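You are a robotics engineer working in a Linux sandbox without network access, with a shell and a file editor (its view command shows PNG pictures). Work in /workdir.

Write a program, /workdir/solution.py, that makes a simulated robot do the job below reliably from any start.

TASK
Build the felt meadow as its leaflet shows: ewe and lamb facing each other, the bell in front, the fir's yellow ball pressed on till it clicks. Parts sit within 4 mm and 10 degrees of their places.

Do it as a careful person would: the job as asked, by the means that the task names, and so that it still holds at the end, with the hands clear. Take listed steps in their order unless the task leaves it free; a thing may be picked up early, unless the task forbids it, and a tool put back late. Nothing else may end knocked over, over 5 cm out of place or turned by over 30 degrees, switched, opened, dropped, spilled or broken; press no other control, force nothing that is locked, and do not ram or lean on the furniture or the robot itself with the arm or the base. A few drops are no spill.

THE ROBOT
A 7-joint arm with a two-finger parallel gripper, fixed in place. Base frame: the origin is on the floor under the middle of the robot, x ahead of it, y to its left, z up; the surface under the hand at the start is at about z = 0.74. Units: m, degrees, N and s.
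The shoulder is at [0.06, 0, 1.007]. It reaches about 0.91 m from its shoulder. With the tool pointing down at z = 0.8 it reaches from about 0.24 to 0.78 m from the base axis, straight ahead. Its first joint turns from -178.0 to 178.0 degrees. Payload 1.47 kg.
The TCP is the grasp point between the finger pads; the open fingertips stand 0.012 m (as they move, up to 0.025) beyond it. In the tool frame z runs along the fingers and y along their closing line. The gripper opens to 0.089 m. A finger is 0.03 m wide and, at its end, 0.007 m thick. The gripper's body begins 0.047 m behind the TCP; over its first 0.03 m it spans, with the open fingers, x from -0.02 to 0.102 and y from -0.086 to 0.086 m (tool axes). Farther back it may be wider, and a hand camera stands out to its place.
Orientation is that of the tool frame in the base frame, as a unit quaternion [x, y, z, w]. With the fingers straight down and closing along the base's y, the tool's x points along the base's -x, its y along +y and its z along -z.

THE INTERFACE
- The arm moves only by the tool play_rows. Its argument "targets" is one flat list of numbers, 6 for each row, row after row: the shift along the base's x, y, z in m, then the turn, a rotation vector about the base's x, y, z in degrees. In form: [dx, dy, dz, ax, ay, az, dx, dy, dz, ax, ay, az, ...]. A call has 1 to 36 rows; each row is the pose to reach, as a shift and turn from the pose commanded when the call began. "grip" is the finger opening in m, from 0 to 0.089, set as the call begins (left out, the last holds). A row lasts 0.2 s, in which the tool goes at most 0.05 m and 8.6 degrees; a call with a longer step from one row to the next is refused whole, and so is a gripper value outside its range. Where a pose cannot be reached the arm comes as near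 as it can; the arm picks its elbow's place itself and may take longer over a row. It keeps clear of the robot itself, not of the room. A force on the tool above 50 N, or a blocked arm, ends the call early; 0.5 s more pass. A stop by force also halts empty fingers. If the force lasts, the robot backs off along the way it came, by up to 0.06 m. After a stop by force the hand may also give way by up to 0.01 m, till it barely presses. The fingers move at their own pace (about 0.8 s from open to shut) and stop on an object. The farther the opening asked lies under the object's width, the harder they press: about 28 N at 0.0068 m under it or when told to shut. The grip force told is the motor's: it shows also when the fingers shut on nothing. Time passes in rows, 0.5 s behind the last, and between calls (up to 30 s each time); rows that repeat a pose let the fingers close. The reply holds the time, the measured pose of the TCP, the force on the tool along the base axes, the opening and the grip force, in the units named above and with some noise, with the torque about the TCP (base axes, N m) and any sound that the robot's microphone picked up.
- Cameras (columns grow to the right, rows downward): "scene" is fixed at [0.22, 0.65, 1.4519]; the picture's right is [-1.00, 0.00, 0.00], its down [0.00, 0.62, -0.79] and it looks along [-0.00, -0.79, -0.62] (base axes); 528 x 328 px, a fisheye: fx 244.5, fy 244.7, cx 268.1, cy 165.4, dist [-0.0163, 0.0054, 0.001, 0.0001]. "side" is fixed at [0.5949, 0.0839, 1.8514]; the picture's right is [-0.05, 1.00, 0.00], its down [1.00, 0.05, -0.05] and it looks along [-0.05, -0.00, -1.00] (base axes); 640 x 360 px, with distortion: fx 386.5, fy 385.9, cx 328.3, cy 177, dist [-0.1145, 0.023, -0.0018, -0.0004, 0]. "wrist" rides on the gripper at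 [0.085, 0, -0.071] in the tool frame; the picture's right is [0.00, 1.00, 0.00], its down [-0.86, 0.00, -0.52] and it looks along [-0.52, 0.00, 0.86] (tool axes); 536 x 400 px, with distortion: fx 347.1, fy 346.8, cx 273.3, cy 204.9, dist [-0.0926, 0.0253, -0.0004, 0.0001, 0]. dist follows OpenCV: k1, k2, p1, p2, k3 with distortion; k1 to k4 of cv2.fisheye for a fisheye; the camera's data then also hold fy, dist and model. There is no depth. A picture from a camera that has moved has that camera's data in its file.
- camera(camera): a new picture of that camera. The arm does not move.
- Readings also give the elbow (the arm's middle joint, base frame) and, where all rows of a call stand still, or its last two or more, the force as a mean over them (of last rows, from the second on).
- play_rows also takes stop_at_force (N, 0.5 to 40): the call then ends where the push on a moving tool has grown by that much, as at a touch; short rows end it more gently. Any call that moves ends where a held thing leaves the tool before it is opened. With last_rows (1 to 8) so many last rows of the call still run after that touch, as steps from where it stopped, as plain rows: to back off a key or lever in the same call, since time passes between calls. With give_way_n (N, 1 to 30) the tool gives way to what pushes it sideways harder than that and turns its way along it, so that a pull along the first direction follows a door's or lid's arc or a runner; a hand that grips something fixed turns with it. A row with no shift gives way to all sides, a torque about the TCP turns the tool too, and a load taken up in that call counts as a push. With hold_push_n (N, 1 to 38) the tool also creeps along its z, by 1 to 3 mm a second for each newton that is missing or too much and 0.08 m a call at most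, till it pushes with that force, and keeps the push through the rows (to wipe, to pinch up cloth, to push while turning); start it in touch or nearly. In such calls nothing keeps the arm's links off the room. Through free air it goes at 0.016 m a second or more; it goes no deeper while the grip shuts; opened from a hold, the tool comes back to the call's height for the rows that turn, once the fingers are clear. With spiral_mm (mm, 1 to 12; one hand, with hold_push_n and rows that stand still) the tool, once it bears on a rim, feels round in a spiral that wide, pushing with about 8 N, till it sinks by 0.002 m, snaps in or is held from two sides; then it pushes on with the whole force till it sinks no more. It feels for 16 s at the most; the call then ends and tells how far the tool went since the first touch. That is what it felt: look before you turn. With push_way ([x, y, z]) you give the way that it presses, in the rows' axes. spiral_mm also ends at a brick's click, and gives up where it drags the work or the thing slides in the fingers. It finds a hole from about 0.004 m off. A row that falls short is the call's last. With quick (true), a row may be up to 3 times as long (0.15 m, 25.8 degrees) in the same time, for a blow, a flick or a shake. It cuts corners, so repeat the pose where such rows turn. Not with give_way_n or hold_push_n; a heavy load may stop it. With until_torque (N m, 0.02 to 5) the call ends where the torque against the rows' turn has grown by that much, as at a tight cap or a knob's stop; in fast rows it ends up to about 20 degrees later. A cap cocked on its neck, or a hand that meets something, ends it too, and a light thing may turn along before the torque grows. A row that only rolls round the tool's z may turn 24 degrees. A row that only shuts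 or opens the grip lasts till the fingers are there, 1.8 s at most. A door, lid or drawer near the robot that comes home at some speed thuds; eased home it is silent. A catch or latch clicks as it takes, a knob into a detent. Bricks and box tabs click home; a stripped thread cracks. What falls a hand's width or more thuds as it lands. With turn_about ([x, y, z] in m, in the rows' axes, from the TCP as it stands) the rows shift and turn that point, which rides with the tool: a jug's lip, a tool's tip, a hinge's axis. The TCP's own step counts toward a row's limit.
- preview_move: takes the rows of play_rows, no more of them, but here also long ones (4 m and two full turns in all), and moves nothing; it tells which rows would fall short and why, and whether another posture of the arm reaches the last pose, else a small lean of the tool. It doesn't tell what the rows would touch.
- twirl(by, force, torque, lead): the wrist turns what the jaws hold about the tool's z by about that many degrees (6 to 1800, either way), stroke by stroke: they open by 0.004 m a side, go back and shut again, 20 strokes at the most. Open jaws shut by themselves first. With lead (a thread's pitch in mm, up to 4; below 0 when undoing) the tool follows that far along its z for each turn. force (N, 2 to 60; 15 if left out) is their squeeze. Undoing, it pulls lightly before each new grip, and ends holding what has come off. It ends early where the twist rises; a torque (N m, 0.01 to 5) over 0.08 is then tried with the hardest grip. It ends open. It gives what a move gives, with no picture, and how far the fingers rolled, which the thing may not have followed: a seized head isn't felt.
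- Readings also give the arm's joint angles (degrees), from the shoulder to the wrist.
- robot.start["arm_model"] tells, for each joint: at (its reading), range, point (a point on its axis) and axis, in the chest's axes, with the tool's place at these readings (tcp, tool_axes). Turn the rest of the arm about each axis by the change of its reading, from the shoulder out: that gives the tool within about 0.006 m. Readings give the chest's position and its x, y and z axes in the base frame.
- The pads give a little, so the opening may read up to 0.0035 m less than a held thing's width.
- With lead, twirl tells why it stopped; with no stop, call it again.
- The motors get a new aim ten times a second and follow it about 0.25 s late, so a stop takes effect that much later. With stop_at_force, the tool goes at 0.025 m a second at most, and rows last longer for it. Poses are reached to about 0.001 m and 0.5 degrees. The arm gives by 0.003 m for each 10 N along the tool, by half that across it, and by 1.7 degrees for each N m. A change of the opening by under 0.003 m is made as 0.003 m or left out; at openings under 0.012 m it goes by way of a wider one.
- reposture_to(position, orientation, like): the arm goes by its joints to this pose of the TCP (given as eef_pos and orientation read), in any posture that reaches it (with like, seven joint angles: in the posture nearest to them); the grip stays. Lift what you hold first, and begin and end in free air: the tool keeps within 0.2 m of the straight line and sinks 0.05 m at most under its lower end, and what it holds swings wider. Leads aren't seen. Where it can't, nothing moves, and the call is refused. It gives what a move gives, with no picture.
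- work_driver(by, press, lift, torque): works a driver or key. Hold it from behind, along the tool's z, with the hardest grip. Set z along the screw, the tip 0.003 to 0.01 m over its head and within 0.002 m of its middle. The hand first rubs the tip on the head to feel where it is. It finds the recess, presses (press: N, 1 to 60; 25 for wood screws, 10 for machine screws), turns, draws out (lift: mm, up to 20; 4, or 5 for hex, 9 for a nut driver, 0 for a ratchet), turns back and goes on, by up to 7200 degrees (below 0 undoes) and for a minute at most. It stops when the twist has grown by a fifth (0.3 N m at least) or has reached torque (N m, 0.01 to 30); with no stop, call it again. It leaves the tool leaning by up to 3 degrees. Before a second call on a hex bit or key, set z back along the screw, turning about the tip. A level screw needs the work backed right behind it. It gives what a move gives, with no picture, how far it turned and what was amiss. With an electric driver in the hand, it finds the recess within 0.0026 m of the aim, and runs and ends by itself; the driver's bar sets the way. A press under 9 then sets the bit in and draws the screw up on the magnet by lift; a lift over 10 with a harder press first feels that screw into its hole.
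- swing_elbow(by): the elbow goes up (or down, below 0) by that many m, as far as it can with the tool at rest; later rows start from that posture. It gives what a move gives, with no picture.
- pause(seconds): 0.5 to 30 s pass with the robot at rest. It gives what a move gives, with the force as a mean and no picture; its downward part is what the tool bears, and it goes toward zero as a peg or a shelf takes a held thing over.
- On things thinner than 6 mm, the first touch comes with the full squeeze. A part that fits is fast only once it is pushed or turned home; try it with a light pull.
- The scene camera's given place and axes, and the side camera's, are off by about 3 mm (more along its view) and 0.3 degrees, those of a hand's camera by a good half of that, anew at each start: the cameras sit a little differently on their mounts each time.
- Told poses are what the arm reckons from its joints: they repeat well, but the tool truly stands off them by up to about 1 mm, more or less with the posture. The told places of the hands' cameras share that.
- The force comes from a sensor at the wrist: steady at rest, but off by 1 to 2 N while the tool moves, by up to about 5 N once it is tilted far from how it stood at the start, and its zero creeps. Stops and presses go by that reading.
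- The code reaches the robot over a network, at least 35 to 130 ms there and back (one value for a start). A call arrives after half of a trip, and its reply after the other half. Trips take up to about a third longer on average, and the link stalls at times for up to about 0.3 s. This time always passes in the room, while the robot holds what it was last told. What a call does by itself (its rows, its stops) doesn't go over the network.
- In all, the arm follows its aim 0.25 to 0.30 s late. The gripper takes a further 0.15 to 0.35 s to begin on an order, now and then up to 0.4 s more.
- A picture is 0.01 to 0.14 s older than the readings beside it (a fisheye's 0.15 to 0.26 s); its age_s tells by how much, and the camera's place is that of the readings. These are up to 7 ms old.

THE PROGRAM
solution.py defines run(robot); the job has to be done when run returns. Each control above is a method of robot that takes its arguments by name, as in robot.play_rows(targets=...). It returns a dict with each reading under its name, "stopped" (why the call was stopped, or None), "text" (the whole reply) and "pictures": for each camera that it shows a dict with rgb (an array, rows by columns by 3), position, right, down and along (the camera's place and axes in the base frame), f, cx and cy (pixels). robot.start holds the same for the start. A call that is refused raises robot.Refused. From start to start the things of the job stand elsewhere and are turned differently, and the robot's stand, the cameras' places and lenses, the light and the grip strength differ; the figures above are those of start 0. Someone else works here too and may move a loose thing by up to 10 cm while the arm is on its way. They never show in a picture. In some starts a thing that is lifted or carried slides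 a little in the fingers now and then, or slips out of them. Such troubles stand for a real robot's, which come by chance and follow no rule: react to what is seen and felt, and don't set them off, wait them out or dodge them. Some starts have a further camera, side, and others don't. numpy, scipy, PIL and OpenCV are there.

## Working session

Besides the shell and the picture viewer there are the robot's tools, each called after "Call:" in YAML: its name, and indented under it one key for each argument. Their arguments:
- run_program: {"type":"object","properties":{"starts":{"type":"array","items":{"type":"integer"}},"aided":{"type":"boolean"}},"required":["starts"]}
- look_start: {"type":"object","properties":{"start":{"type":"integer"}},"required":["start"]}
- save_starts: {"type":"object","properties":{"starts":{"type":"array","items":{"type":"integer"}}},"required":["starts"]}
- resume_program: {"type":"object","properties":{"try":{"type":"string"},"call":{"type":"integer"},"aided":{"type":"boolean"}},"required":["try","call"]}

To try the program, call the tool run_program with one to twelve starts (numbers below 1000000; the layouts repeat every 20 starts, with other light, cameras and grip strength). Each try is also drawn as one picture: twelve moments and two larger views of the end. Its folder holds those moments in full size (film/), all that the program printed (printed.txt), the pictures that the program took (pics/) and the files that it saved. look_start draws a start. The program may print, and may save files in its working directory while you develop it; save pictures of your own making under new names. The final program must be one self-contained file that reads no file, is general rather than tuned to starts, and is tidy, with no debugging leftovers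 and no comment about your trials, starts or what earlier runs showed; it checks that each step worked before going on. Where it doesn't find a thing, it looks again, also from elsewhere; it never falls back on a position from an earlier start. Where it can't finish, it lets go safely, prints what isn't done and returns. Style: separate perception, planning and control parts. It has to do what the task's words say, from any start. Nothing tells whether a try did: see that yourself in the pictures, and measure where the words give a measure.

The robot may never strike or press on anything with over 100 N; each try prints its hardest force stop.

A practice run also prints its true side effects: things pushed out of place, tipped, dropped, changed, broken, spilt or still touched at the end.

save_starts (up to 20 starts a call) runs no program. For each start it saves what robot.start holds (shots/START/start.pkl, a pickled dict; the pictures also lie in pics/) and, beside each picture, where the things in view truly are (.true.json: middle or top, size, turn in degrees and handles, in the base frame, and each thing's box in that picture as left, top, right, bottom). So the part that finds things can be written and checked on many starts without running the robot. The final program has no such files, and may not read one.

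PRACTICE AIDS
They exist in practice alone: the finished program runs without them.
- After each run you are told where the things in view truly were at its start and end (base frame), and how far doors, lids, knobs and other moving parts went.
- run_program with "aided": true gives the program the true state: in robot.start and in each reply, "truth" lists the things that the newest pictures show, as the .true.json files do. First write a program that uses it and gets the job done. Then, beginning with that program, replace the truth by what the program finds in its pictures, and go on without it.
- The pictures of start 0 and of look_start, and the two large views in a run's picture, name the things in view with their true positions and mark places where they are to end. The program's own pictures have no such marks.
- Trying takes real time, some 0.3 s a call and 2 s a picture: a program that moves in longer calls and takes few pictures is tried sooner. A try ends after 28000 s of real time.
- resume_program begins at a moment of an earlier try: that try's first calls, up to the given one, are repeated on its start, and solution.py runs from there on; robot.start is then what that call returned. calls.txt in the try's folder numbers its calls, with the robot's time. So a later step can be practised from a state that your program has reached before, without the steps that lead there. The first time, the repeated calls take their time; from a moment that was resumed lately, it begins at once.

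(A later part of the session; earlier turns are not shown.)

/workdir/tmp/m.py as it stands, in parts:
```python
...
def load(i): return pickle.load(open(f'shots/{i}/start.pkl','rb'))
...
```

View /workdir/runs/002_start9/pics/000_side.png

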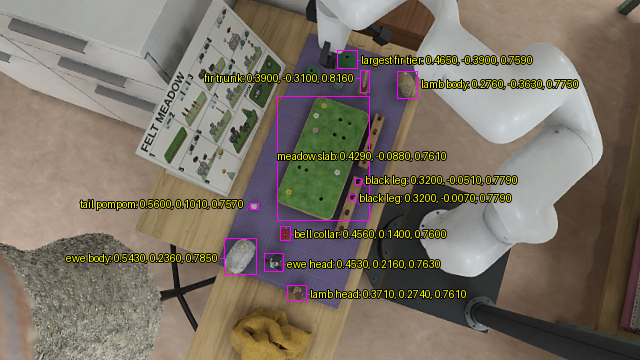

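```bash
cd /workdir; mkdir -p dev; cat > dev/base.py <<'E'
import numpy as np, cv2, pickle, time
from scipy.spatial.transform import Rotation as Rot
np.set_printoptions(precision=4, suppress=True, linewidth=160)
def unit(v): v=np.asarray(v,float); return v/np.linalg.norm(v)
def down(yaw, lean=0):
    """tool pointing down; yaw = direction (deg) in which the camera looks; lean>0 tips the fingers that way"""
    return Rot.from_euler('z',yaw,degrees=True)*Rot.from_euler('y',-lean,degrees=True)*Rot.from_quat([0,1,0,0])
CAM=np.array([0.085,0,-0.071])
class Arm:
    def __init__(s,robot):
        s.r=robot; s.last=robot.start
        s.p=np.array(s.last['eef_pos']); s.R=Rot.from_quat(s.last['orientation']); s.n=0
    def rows(s,poses,**kw):
        t=[]
        for p,R in poses: t+=list(np.asarray(p)-s.p)+list((R*s.R.inv()).as_rotvec(degrees=True))
        s.last=s.r.play_rows(targets=[float(x) for x in t],**kw)
        if s.last['stopped']:
            print('STOP',s.last['stopped'])
            s.p=np.array(s.last['eef_pos']); s.R=Rot.from_quat(s.last['orientation'])
        else: s.p,s.R=np.array(poses[-1][0],float),poses[-1][1]
        return s.last
    def go(s,p,R=None,step=0.045,hold=0,**kw):
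        p=np.array(p,float); R=s.R if R is None else R
        d=p-s.p; w=(R*s.R.inv()).as_rotvec()
        n=int(max(1,np.ceil(np.linalg.norm(d)/step),np.ceil(np.degrees(np.linalg.norm(w))/8)))
        P=[(s.p+d*k/n,Rot.from_rotvec(w*k/n)*s.R) for k in range(1,n+1)]+[(p,R)]*hold
        for i in range(0,len(P),36):
            r=s.rows(P[i:i+36],**kw)
            if r['stopped']: break
        e=np.array(r['eef_pos'])-p
        if np.linalg.norm(e)>0.002: print('off',e,r['text'])
        return r
    def shot(s,name,cam='wrist'):
        r=s.r.camera(camera=cam); s.last=r
        pickle.dump({k:v for k,v in r.items()},open(f'{name}.pkl','wb'))
        return r
    def view(s,target,yaw,elev,dist):
        """wrist camera looking at target, from elevation elev (deg), dist away"""
        R=down(yaw,58.85-elev)
        along=R.apply([-0.517,0,0.856])
        return np.array(target)-along*dist-R.apply(CAM),R
E
cat dev/base.py > solution.py; cat >> solution.py <<'E'
def run(robot):
    import os; print(os.getcwd(), os.listdir('.'), os.path.exists('/workdir/dev'))
    a=Arm(robot)
    print(dir(robot))
    r=a.go(a.p+[0,0.05,0.0]); print(r['text']); print({k:(v if k!='pictures' else list(v)) for k,v in r.items() if k!='text'})
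    for i,(t,d) in enumerate([([0.70,-0.08,0.82],0.38),([0.66,-0.18,0.79],0.22),([0.66,-0.08,0.79],0.22),([0.66,0.02,0.79],0.22),([0.72,0.02,0.86],0.22),([0.72,-0.08,0.86],0.22),([0.72,-0.18,0.86],0.22)]):
        p,R=a.view(t,0,45,d); print(p)
        r=a.go(p,R,hold=1)
        t0=time.time(); r=a.shot(f'leaf{i}'); print(time.time()-t0)
    print(r['text'])
E
```

```text
(no output)
```

Call:
run_program:
  starts: [9]

```text
start 9: the program ran to its end; ended at 12 s after 15 calls; force stops 0; side effects: none; picture: runs/003_start9/film.png
truly, at the start (base frame, m): meadow slab middle [0.429, -0.088, 0.761], turned 89.0 degrees; black leg middle [0.32, 0.081, 0.779], turned -90.0 degrees; black leg middle [0.32, 0.037, 0.779], turned -90.0 degrees; black leg middle [0.32, -0.007, 0.779], turned -90.0 degrees; black leg middle [0.32, -0.051, 0.779], turned -90.0 degrees; ewe body middle [0.543, 0.236, 0.785], turned -103.0 degrees; ewe head middle [0.453, 0.216, 0.763], turned -102.0 degrees; bell collar middle [0.456, 0.14, 0.76], turned -80.0 degrees; tail pompom middle [0.56, 0.101, 0.757], turned -142.0 degrees; brown leg middle [0.32, -0.109, 0.774], turned -90.0 degrees; brown leg middle [0.32, -0.153, 0.774], turned -90.0 degrees; brown leg middle [0.32, -0.197, 0.774], turned -90.0 degrees; lamb body middle [0.276, -0.363, 0.775], turned -48.0 degrees; lamb head middle [0.371, 0.274, 0.761], turned 118.0 degrees; fir trunk middle [0.39, -0.31, 0.816], turned -90.0 degrees; largest fir tier middle [0.465, -0.39, 0.759], turned -90.0 degrees
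truly, at the end (base frame, m): meadow slab middle [0.429, -0.088, 0.761], turned 89.0 degrees; black leg middle [0.32, 0.081, 0.779], turned -90.0 degrees; black leg middle [0.32, 0.037, 0.779], turned -90.0 degrees; black leg middle [0.32, -0.007, 0.779], turned -90.0 degrees; black leg middle [0.32, -0.051, 0.779], turned -90.0 degrees; ewe body middle [0.543, 0.236, 0.785], turned -103.0 degrees; ewe head middle [0.453, 0.216, 0.763], turned -102.0 degrees; bell collar middle [0.456, 0.14, 0.76], turned -80.0 degrees; tail pompom middle [0.56, 0.101, 0.757], turned -142.0 degrees; brown leg middle [0.32, -0.109, 0.774], turned -90.0 degrees; brown leg middle [0.32, -0.153, 0.774], turned -90.0 degrees; brown leg middle [0.32, -0.197, 0.774], turned -90.0 degrees; lamb body middle [0.276, -0.363, 0.775], turned -48.0 degrees; lamb head middle [0.371, 0.274, 0.761], turned 118.0 degrees; fir trunk middle [0.39, -0.31, 0.816], turned -90.0 degrees; largest fir tier middle [0.465, -0.39, 0.759], turned -90.0 degrees
/workdir/runs/003_start9 ['.link', 'solution.py', 'printed.txt', 'pics'] True
['Refused', '__class__', '__copy__', '__deepcopy__', '__delattr__', '__dict__', '__dir__', '__doc__', '__eq__', '__firstlineno__', '__format__', '__ge__', '__getattr__', '__getattribute__', '__getstate__', '__gt__', '__hash__', '__init__', '__init_subclass__', '__le__', '__lt__', '__module__', '__ne__', '__new__', '__reduce__', '__reduce_ex__', '__repr__', '__setattr__', '__sizeof__', '__static_attributes__', '__str__', '__subclasshook__', '__weakref__', '_answer', '_n', 'start']
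time: 1.0
eef_pos: [0.4579, -0.2063, 1.0596]
orientation: [0.001, 1.0, -0.001, -0.001]
force: [0.0, 0.1, -0.1]
wrist_torque: [-0.02, 0.01, 0.0]
grip_width: 0.0888
gripper_force: 0.0
joint angles: [-29.2, -6.1, 1.7, 108.4, 0.1, 77.7, 152.6]
elbow: [0.079, -0.009, 1.304]
joints allow a turn about the tool's z of: [20.0, -330.0]
chest position: [0.0, -0.0, 1.0071]
chest axes: [[1.0, 0.0, 0.0], [0.0, 1.0, 0.0], [0.0, 0.0, 1.0]]
{'stopped': None, 'time': 1.0, 'eef_pos': [0.4579, -0.2063, 1.0596], 'orientation': [0.001, 1.0, -0.001, -0.001], 'force': [0.0, 0.1, -0.1], 'wrist_torque': [-0.02, 0.01, 0.0], 'grip_width': 0.0888, 'gripper_force': 0.0, 'joint angles': [-29.2, -6.1, 1.7, 108.4, 0.1, 77.7, 152.6], 'elbow': [0.079, -0.009, 1.304], "joints allow a turn about the tool's z of": [20.0, -330.0], 'chest position': [0.0, -0.0, 1.0071], 'chest axes': [[1.0, 0.0, 0.0], [0.0, 1.0, 0.0], [0.0, 0.0, 1.0]], 'pictures': []}
[ 0.5309 -0.08    1.0402]
0.7947449684143066
[ 0.604 -0.18   0.897]
0.6041333675384521
[ 0.604 -0.08   0.897]
1.0271589756011963
[0.604 0.02  0.897]
0.6387968063354492
[0.664 0.02  0.967]
0.49631404876708984
[ 0.664 -0.08   0.967]
0.5631403923034668
[ 0.664 -0.18   0.967]
0.9633867740631104
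taken
```

```bash
cd /workdir; ls -R runs/003_start9; cat runs/003_start9/calls.txt; cat > tmp/mont.py <<'E'
import sys,cv2,numpy as np,glob
# usage: mont.py out cols scale files...
out,cols,sc=sys.argv[1],int(sys.argv[2]),float(sys.argv[3]); ims=[]
import os
rot=os.environ.get('ROT')
for f in sys.argv[4:]:
    im=cv2.imread(f)
    if rot: im=im[::-1,::-1].copy()
    im=cv2.resize(im,None,fx=sc,fy=sc,interpolation=cv2.INTER_CUBIC if sc>1 else cv2.INTER_AREA)
    cv2.putText(im,os.path.basename(f)[:-4],(4,14),0,0.5,(0,255,255),1); ims.append(im)
h=max(i.shape[0] for i in ims); w=max(i.shape[1] for i in ims)
ims=[cv2.copyMakeBorder(i,0,h-i.shape[0],0,w-i.shape[1],0) for i in ims]
while len(ims)%cols: ims.append(np.zeros_like(ims[0]))
cv2.imwrite(out,np.vstack([np.hstack(ims[i:i+cols]) for i in range(0,len(ims),cols)]))
E
ROT=1 python3 tmp/mont.py tmp/a.png 3 1.25 $(ls runs/003_start9/pics/*wrist.png | tail -6); python3 -c "
import pickle
r=pickle.load(open('runs/003_start9/leaf1.pkl','rb')); print({k:v for k,v in r.items() if k!='pictures'}); print({k:v for k,v in r['pictures']['wrist'].items() if k!='rgb'})"
```

```text
runs/003_start9:
calls.txt
film
film.png
leaf0.pkl
leaf1.pkl
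leaf2.pkl
leaf3.pkl
leaf4.pkl
leaf5.pkl
leaf6.pkl
pics
printed.txt
solution.py

runs/003_start9/film:
00_0s.png
01_0s.png
02_6s.png
03_6s.png
04_6s.png
05_6s.png
06_12s.png
07_12s.png
08_12s.png
09_12s.png
10_12s.png
11_12s.png

runs/003_start9/pics:
000_scene.json
000_scene.png
000_side.json
000_side.png
000_wrist.json
000_wrist.png
003_wrist.json
003_wrist.png
005_wrist.json
005_wrist.png
008_wrist.json
008_wrist.png
010_wrist.json
010_wrist.png
012_wrist.json
012_wrist.png
014_wrist.json
014_wrist.png
017_wrist.json
017_wrist.png
1 1.0 s play_rows
2 2.7 s play_rows
3 2.8 s camera
4 4.5 s play_rows
5 4.6 s camera
6 6.0 s play_rows
7 6.0 s camera
8 7.6 s play_rows
9 7.6 s camera
10 9.0 s play_rows
11 9.1 s camera
12 10.6 s play_rows
13 10.7 s camera
14 12.2 s play_rows
15 12.2 s camera
{'stopped': None, 'text': 'taken', 'taken': ''}
{'position': array([ 0.5058, -0.1809,  0.9448]), 'right': array([ 6.0e-04,  1.0e+00, -1.7e-03]), 'down': array([0.7066, 0.0008, 0.7076]), 'along': array([ 0.7076, -0.0015, -0.7066]), 'f': 347.1, 'cx': 273.3, 'cy': 204.9, 'fy': 346.8, 'dist': array([-0.0926,  0.0253, -0.0004,  0.0001,  0.    ]), 'model': 'radial', 'age_s': 0.08}
```

View /workdir/tmp/a.png

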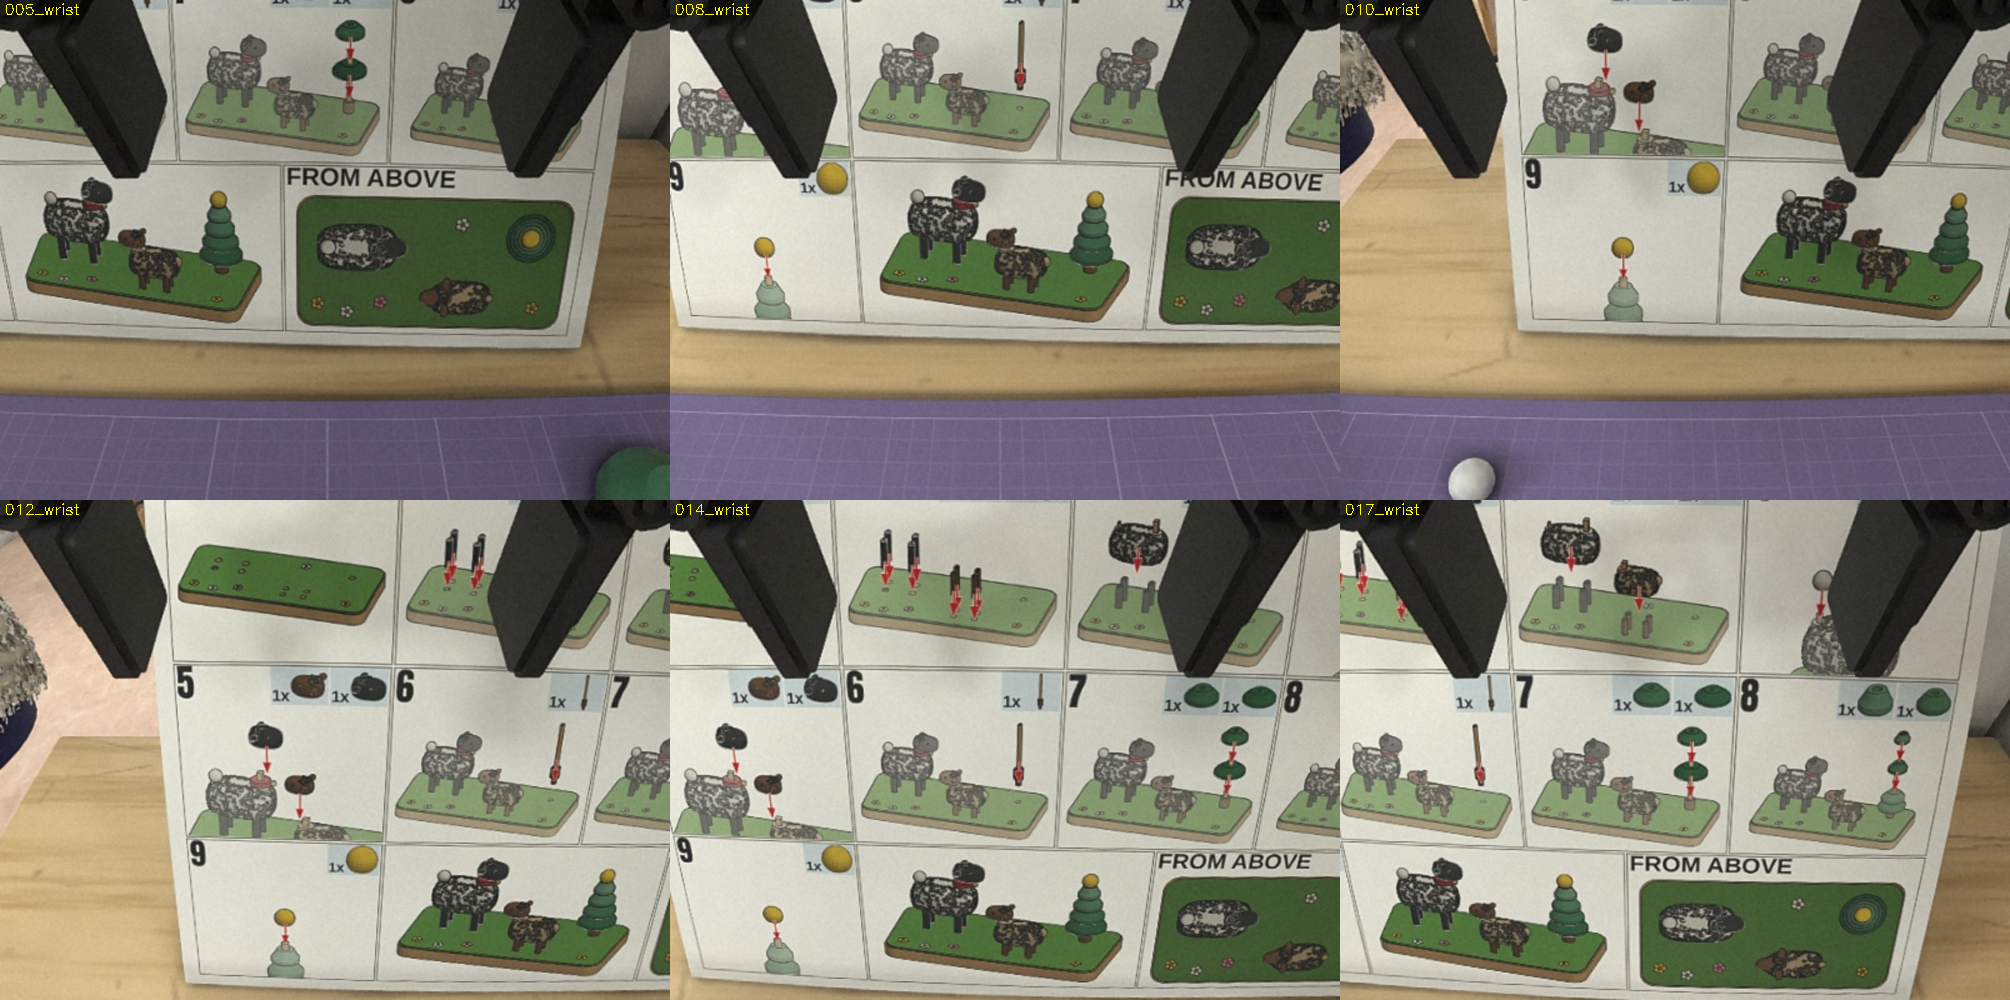

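```bash
cd /workdir; cat >> dev/base.py <<'E'
    def repo(s,p,R,**kw):
        try:
            r=s.r.reposture_to(position=[float(x) for x in p],orientation=[float(x) for x in R.as_quat()],**kw)
        except s.r.Refused as e:
            print('refused',e); return None
        s.p=np.array(p,float); s.R=R; s.last=r
        if r['stopped']: print(r['text'])
        return r
E
cat dev/base.py > solution.py; cat >> solution.py <<'E'
def run(robot):
    a=Arm(robot)
    for i,(t,d) in enumerate([([0.76,0.0,0.93],0.22),([0.76,-0.19,0.93],0.2)]):
        p,R=a.view(t,0,45,d); print(p)
        r=a.go(p,R,hold=1); r=a.shot(f'leaf{i}')
    T={'ewe':[0.543,0.236,0.785],'ehead':[0.453,0.216,0.763],'collar':[0.456,0.14,0.76],'tail':[0.56,0.101,0.757],'lhead':[0.371,0.274,0.761],'lamb':[0.276,-0.363,0.775],'trunk':[0.39,-0.31,0.80],'tier':[0.50,-0.35,0.759]}
    for n,t in T.items():
        for k,(yaw,el) in enumerate([(180,88),(90,45),(180,45),(270,45),(0,40)]):
            d={'ewe':0.19,'lamb':0.19,'trunk':0.24,'tier':0.26}.get(n,0.18)
            if n=='tier' and yaw==0: d=0.33
            p,R=a.view(t,yaw,el,d)
            a.go(a.p*[1,1,0]+[0,0,max(a.p[2],0.98)])
            r=a.repo(p*[1,1,0]+[0,0,max(p[2],0.98)],R)
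            if r is None: continue
            print(n,k,p,r['joint angles'],r['time'])
            if p[2]<0.84: print('low'); 
            r=a.go(p,R,hold=1)
            a.shot(f'{n}{k}')
E
```

```text
(no output)
```

Call:
run_program:
  starts: [9]

```text
start 9: the program ran to its end; ended at 222 s after 164 calls; force stops 0; side effects: none; picture: runs/004_start9/film.png
truly, at the start (base frame, m): meadow slab middle [0.429, -0.088, 0.761], turned 89.0 degrees; black leg middle [0.32, 0.081, 0.779], turned -90.0 degrees; black leg middle [0.32, 0.037, 0.779], turned -90.0 degrees; black leg middle [0.32, -0.007, 0.779], turned -90.0 degrees; black leg middle [0.32, -0.051, 0.779], turned -90.0 degrees; ewe body middle [0.543, 0.236, 0.785], turned -103.0 degrees; ewe head middle [0.453, 0.216, 0.763], turned -102.0 degrees; bell collar middle [0.456, 0.14, 0.76], turned -80.0 degrees; tail pompom middle [0.56, 0.101, 0.757], turned -142.0 degrees; brown leg middle [0.32, -0.109, 0.774], turned -90.0 degrees; brown leg middle [0.32, -0.153, 0.774], turned -90.0 degrees; brown leg middle [0.32, -0.197, 0.774], turned -90.0 degrees; lamb body middle [0.276, -0.363, 0.775], turned -48.0 degrees; lamb head middle [0.371, 0.274, 0.761], turned 118.0 degrees; fir trunk middle [0.39, -0.31, 0.816], turned -90.0 degrees; largest fir tier middle [0.465, -0.39, 0.759], turned -90.0 degrees
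truly, at the end (base frame, m): meadow slab middle [0.429, -0.088, 0.761], turned 89.0 degrees; black leg middle [0.32, 0.081, 0.779], turned -90.0 degrees; black leg middle [0.32, 0.037, 0.779], turned -90.0 degrees; black leg middle [0.32, -0.007, 0.779], turned -90.0 degrees; black leg middle [0.32, -0.051, 0.779], turned -90.0 degrees; ewe body middle [0.543, 0.236, 0.785], turned -103.0 degrees; ewe head middle [0.453, 0.216, 0.763], turned -102.0 degrees; bell collar middle [0.456, 0.14, 0.76], turned -80.0 degrees; tail pompom middle [0.56, 0.101, 0.757], turned -142.0 degrees; brown leg middle [0.32, -0.109, 0.774], turned -90.0 degrees; brown leg middle [0.32, -0.153, 0.774], turned -90.0 degrees; brown leg middle [0.32, -0.197, 0.774], turned -90.0 degrees; brown leg middle [0.32, -0.241, 0.774], turned -90.0 degrees; lamb body middle [0.276, -0.363, 0.775], turned -48.0 degrees; lamb head middle [0.371, 0.274, 0.761], turned 118.0 degrees; fir trunk middle [0.39, -0.31, 0.816], turned -90.0 degrees
9] 61.8
low
collar 1 [0.456  0.1123 0.8387] [-20.8, -14.8, 27.5, 129.5, 22.9, 64.3, 85.9] 67.0
low
collar 2 [0.4837 0.14   0.8387] [6.2, 6.0, 10.7, 106.1, 2.7, 81.4, 16.3] 72.2
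low
collar 3 [0.456  0.1677 0.8387] [32.6, -3.0, -3.3, 117.8, -12.9, 72.4, -56.2] 77.3
low
collar 4 [0.4215 0.14   0.836 ] [43.2, -29.9, -17.1, 146.8, -23.2, 47.3, -139.5] 82.8
low
tail 0 [0.5266 0.101  0.8335] [-36.4, -23.4, 49.9, 141.2, 22.9, 27.3, -2.5] 89.4
low
tail 1 [0.56   0.0733 0.8357] [11.1, 5.8, -9.0, 109.0, 16.3, 65.8, 85.4] 95.2
low
tail 2 [0.5877 0.101  0.8357] [-17.1, 29.2, 36.7, 79.6, -12.5, 90.0, 19.4] 100.5
low
tail 3 [0.56   0.1287 0.8357] [2.2, 12.6, 19.8, 99.8, -17.9, 74.3, -62.4] 105.9
low
tail 4 [0.5255 0.101  0.833 ] [43.8, -12.5, -28.9, 132.5, -16.4, 41.4, -154.7] 111.5
low
lhead 0 [0.3376 0.274  0.8375] [16.0, -35.2, 36.3, 149.7, -3.3, 40.6, 52.7] 119.3
low
lhead 1 [0.371  0.2463 0.8397] [-18.7, -29.3, 44.5, 135.6, 36.6, 65.2, 97.5] 123.9
low
lhead 2 [0.3987 0.274  0.8397] [22.0, 2.2, 13.0, 110.9, 7.6, 78.6, 32.8] 129.0
low
lhead 3 [0.371  0.3017 0.8397] [27.9, 0.9, 21.2, 112.6, -9.5, 77.2, -38.1] 134.2
low
lhead 4 [0.3365 0.274  0.837 ] [53.0, -24.8, -1.2, 142.8, -19.5, 51.8, -117.7] 139.5
low
lamb 0 [ 0.2429 -0.363   0.8615] [-7.5, -41.6, -60.9, 139.8, -12.0, 50.0, -58.4] 145.4
lamb 1 [ 0.276  -0.3978  0.8608] [-46.4, 6.9, -19.3, 105.3, 8.2, 81.0, 22.2] 151.2
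lamb 2 [ 0.3108 -0.363   0.8608] [-37.9, 1.1, -12.1, 112.7, -10.7, 75.6, -46.8] 155.9
lamb 3 [ 0.276  -0.3282  0.8608] [14.7, -45.1, -54.3, 137.4, -49.8, 71.7, -106.0] 160.8
lamb 4 [ 0.2339 -0.363   0.8575] [-107.4, -20.5, 30.6, 134.4, 32.5, 63.4, 87.1] 168.0
trunk 0 [ 0.3586 -0.31    0.9364] [13.1, -43.5, -62.5, 141.4, -24.1, 42.6, -33.5] 173.7
trunk 1 [ 0.39   -0.3801  0.9212] [-34.0, 16.2, -22.1, 94.2, 14.0, 82.7, 31.1] 177.6
trunk 2 [ 0.4601 -0.31    0.9212] [-51.4, 16.7, 20.0, 93.2, -12.9, 83.1, -28.7] 181.7
trunk 3 [ 0.39   -0.2399  0.9212] [13.9, -22.9, -39.5, 133.8, -31.0, 62.0, -99.7] 186.1
trunk 4 [ 0.3096 -0.31    0.9146] [-108.9, -30.1, 43.2, 137.5, 42.5, 64.9, 92.6] 193.0
tier 0 [ 0.4693 -0.35    0.9154] [-48.8, 0.3, 2.3, 122.0, 32.0, 41.4, -67.8] 199.3
tier 1 [ 0.5    -0.4343  0.8943] [-39.9, 44.2, -17.2, 51.2, 20.1, 97.1, 37.1] 204.3
tier 2 [ 0.5843 -0.35    0.8943] [-28.0, 56.3, -9.7, 28.8, 0.2, 106.9, -34.1] 208.7
tier 3 [ 0.5    -0.2657  0.8943] [-27.8, 3.3, 1.5, 113.1, -14.5, 58.1, -109.5] 213.3
tier 4 [ 0.3507 -0.35    0.9315] [-108.5, -15.9, 48.0, 128.7, 34.3, 57.1, 101.6] 220.4
```

```bash
cd /workdir; head -30 runs/004_start9/printed.txt; cat > tmp/pm.py <<'E'
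import sys,cv2,numpy as np,pickle,os
# usage: pm.py out cols scale crop files.pkl ; rotated 180 so that up is up
out,cols,sc,crop=sys.argv[1],int(sys.argv[2]),float(sys.argv[3]),sys.argv[4]; ims=[]
for f in sys.argv[5:]:
    if not os.path.exists(f): continue
    r=pickle.load(open(f,'rb')); p=list(r['pictures'].values())[0] if 'pictures' in r else r
    im=p['rgb'][...,::-1]
    if crop!='-':
        x0,y0,x1,y1=map(int,crop.split(',')); im=im[y0:y1,x0:x1]
    im=im[::-1,::-1].copy()
    im=cv2.resize(im,None,fx=sc,fy=sc,interpolation=cv2.INTER_CUBIC if sc>1 else cv2.INTER_AREA)
    cv2.putText(im,os.path.basename(f)[:-4],(4,14),0,0.5,(0,255,255),1); ims.append(im)
while len(ims)%cols: ims.append(np.zeros_like(ims[0]))
cv2.imwrite(out,np.vstack([np.hstack(ims[i:i+cols]) for i in range(0,len(ims),cols)]))
E
R=runs/004_start9; python3 tmp/pm.py tmp/a.png 2 1.7 - $R/leaf*.pkl;  python3 tmp/pm.py tmp/b.png 5 1.6 153,85,393,325 $R/ewe?.pkl $R/lamb?.pkl $R/trunk?.pkl; python3 tmp/pm.py tmp/c.png 5 2.8 203,135,343,275 $R/ehead?.pkl $R/lhead?.pkl $R/collar?.pkl $R/tail?.pkl
```

```text
[0.704 0.    1.037]
[ 0.7181 -0.19    1.0229]
ewe 0 [0.5099 0.236  0.8715] [52.5, -8.2, -20.5, 132.2, -32.9, 34.2, 55.3] 8.2
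ewe 1 [0.543  0.2012 0.8708] [11.7, 6.6, 6.0, 108.7, 14.4, 61.3, 101.3] 12.5
ewe 2 [0.5778 0.236  0.8708] [4.3, 33.8, 27.2, 70.1, -8.1, 91.3, 29.6] 17.3
ewe 3 [0.543  0.2708 0.8708] [14.5, 23.9, 25.0, 84.7, -20.8, 82.7, -47.3] 22.2
ewe 4 [0.5009 0.236  0.8675] [51.9, -5.7, -20.0, 126.0, -16.9, 44.5, -137.8] 27.4
ehead 0 [0.4196 0.216  0.8395] [-8.0, -34.7, 43.7, 148.7, 12.9, 33.5, 26.0] 33.9
low
ehead 1 [0.453  0.1883 0.8417] [-5.7, -11.3, 23.7, 127.4, 20.5, 60.2, 98.0] 39.1
ehead 2 [0.4807 0.216  0.8417] [7.4, 10.8, 18.6, 100.6, 2.6, 81.5, 25.3] 44.5
ehead 3 [0.453  0.2437 0.8417] [27.8, 4.5, 9.6, 108.7, -12.0, 75.6, -48.7] 49.7
ehead 4 [0.4185 0.216  0.839 ] [47.6, -21.3, -11.2, 140.5, -20.9, 46.9, -130.8] 55.1
low
collar 0 [0.4226 0.14   0.8365] [-6.8, -40.1, 32.9, 155.7, 16.2, 32.9, 12.9] 61.8
low
collar 1 [0.456  0.1123 0.8387] [-20.8, -14.8, 27.5, 129.5, 22.9, 64.3, 85.9] 67.0
low
collar 2 [0.4837 0.14   0.8387] [6.2, 6.0, 10.7, 106.1, 2.7, 81.4, 16.3] 72.2
low
collar 3 [0.456  0.1677 0.8387] [32.6, -3.0, -3.3, 117.8, -12.9, 72.4, -56.2] 77.3
low
collar 4 [0.4215 0.14   0.836 ] [43.2, -29.9, -17.1, 146.8, -23.2, 47.3, -139.5] 82.8
low
tail 0 [0.5266 0.101  0.8335] [-36.4, -23.4, 49.9, 141.2, 22.9, 27.3, -2.5] 89.4
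low
tail 1 [0.56   0.0733 0.8357] [11.1, 5.8, -9.0, 109.0, 16.3, 65.8, 85.4] 95.2
low
tail 2 [0.5877 0.101  0.8357] [-17.1, 29.2, 36.7, 79.6, -12.5, 90.0, 19.4] 100.5
low
```

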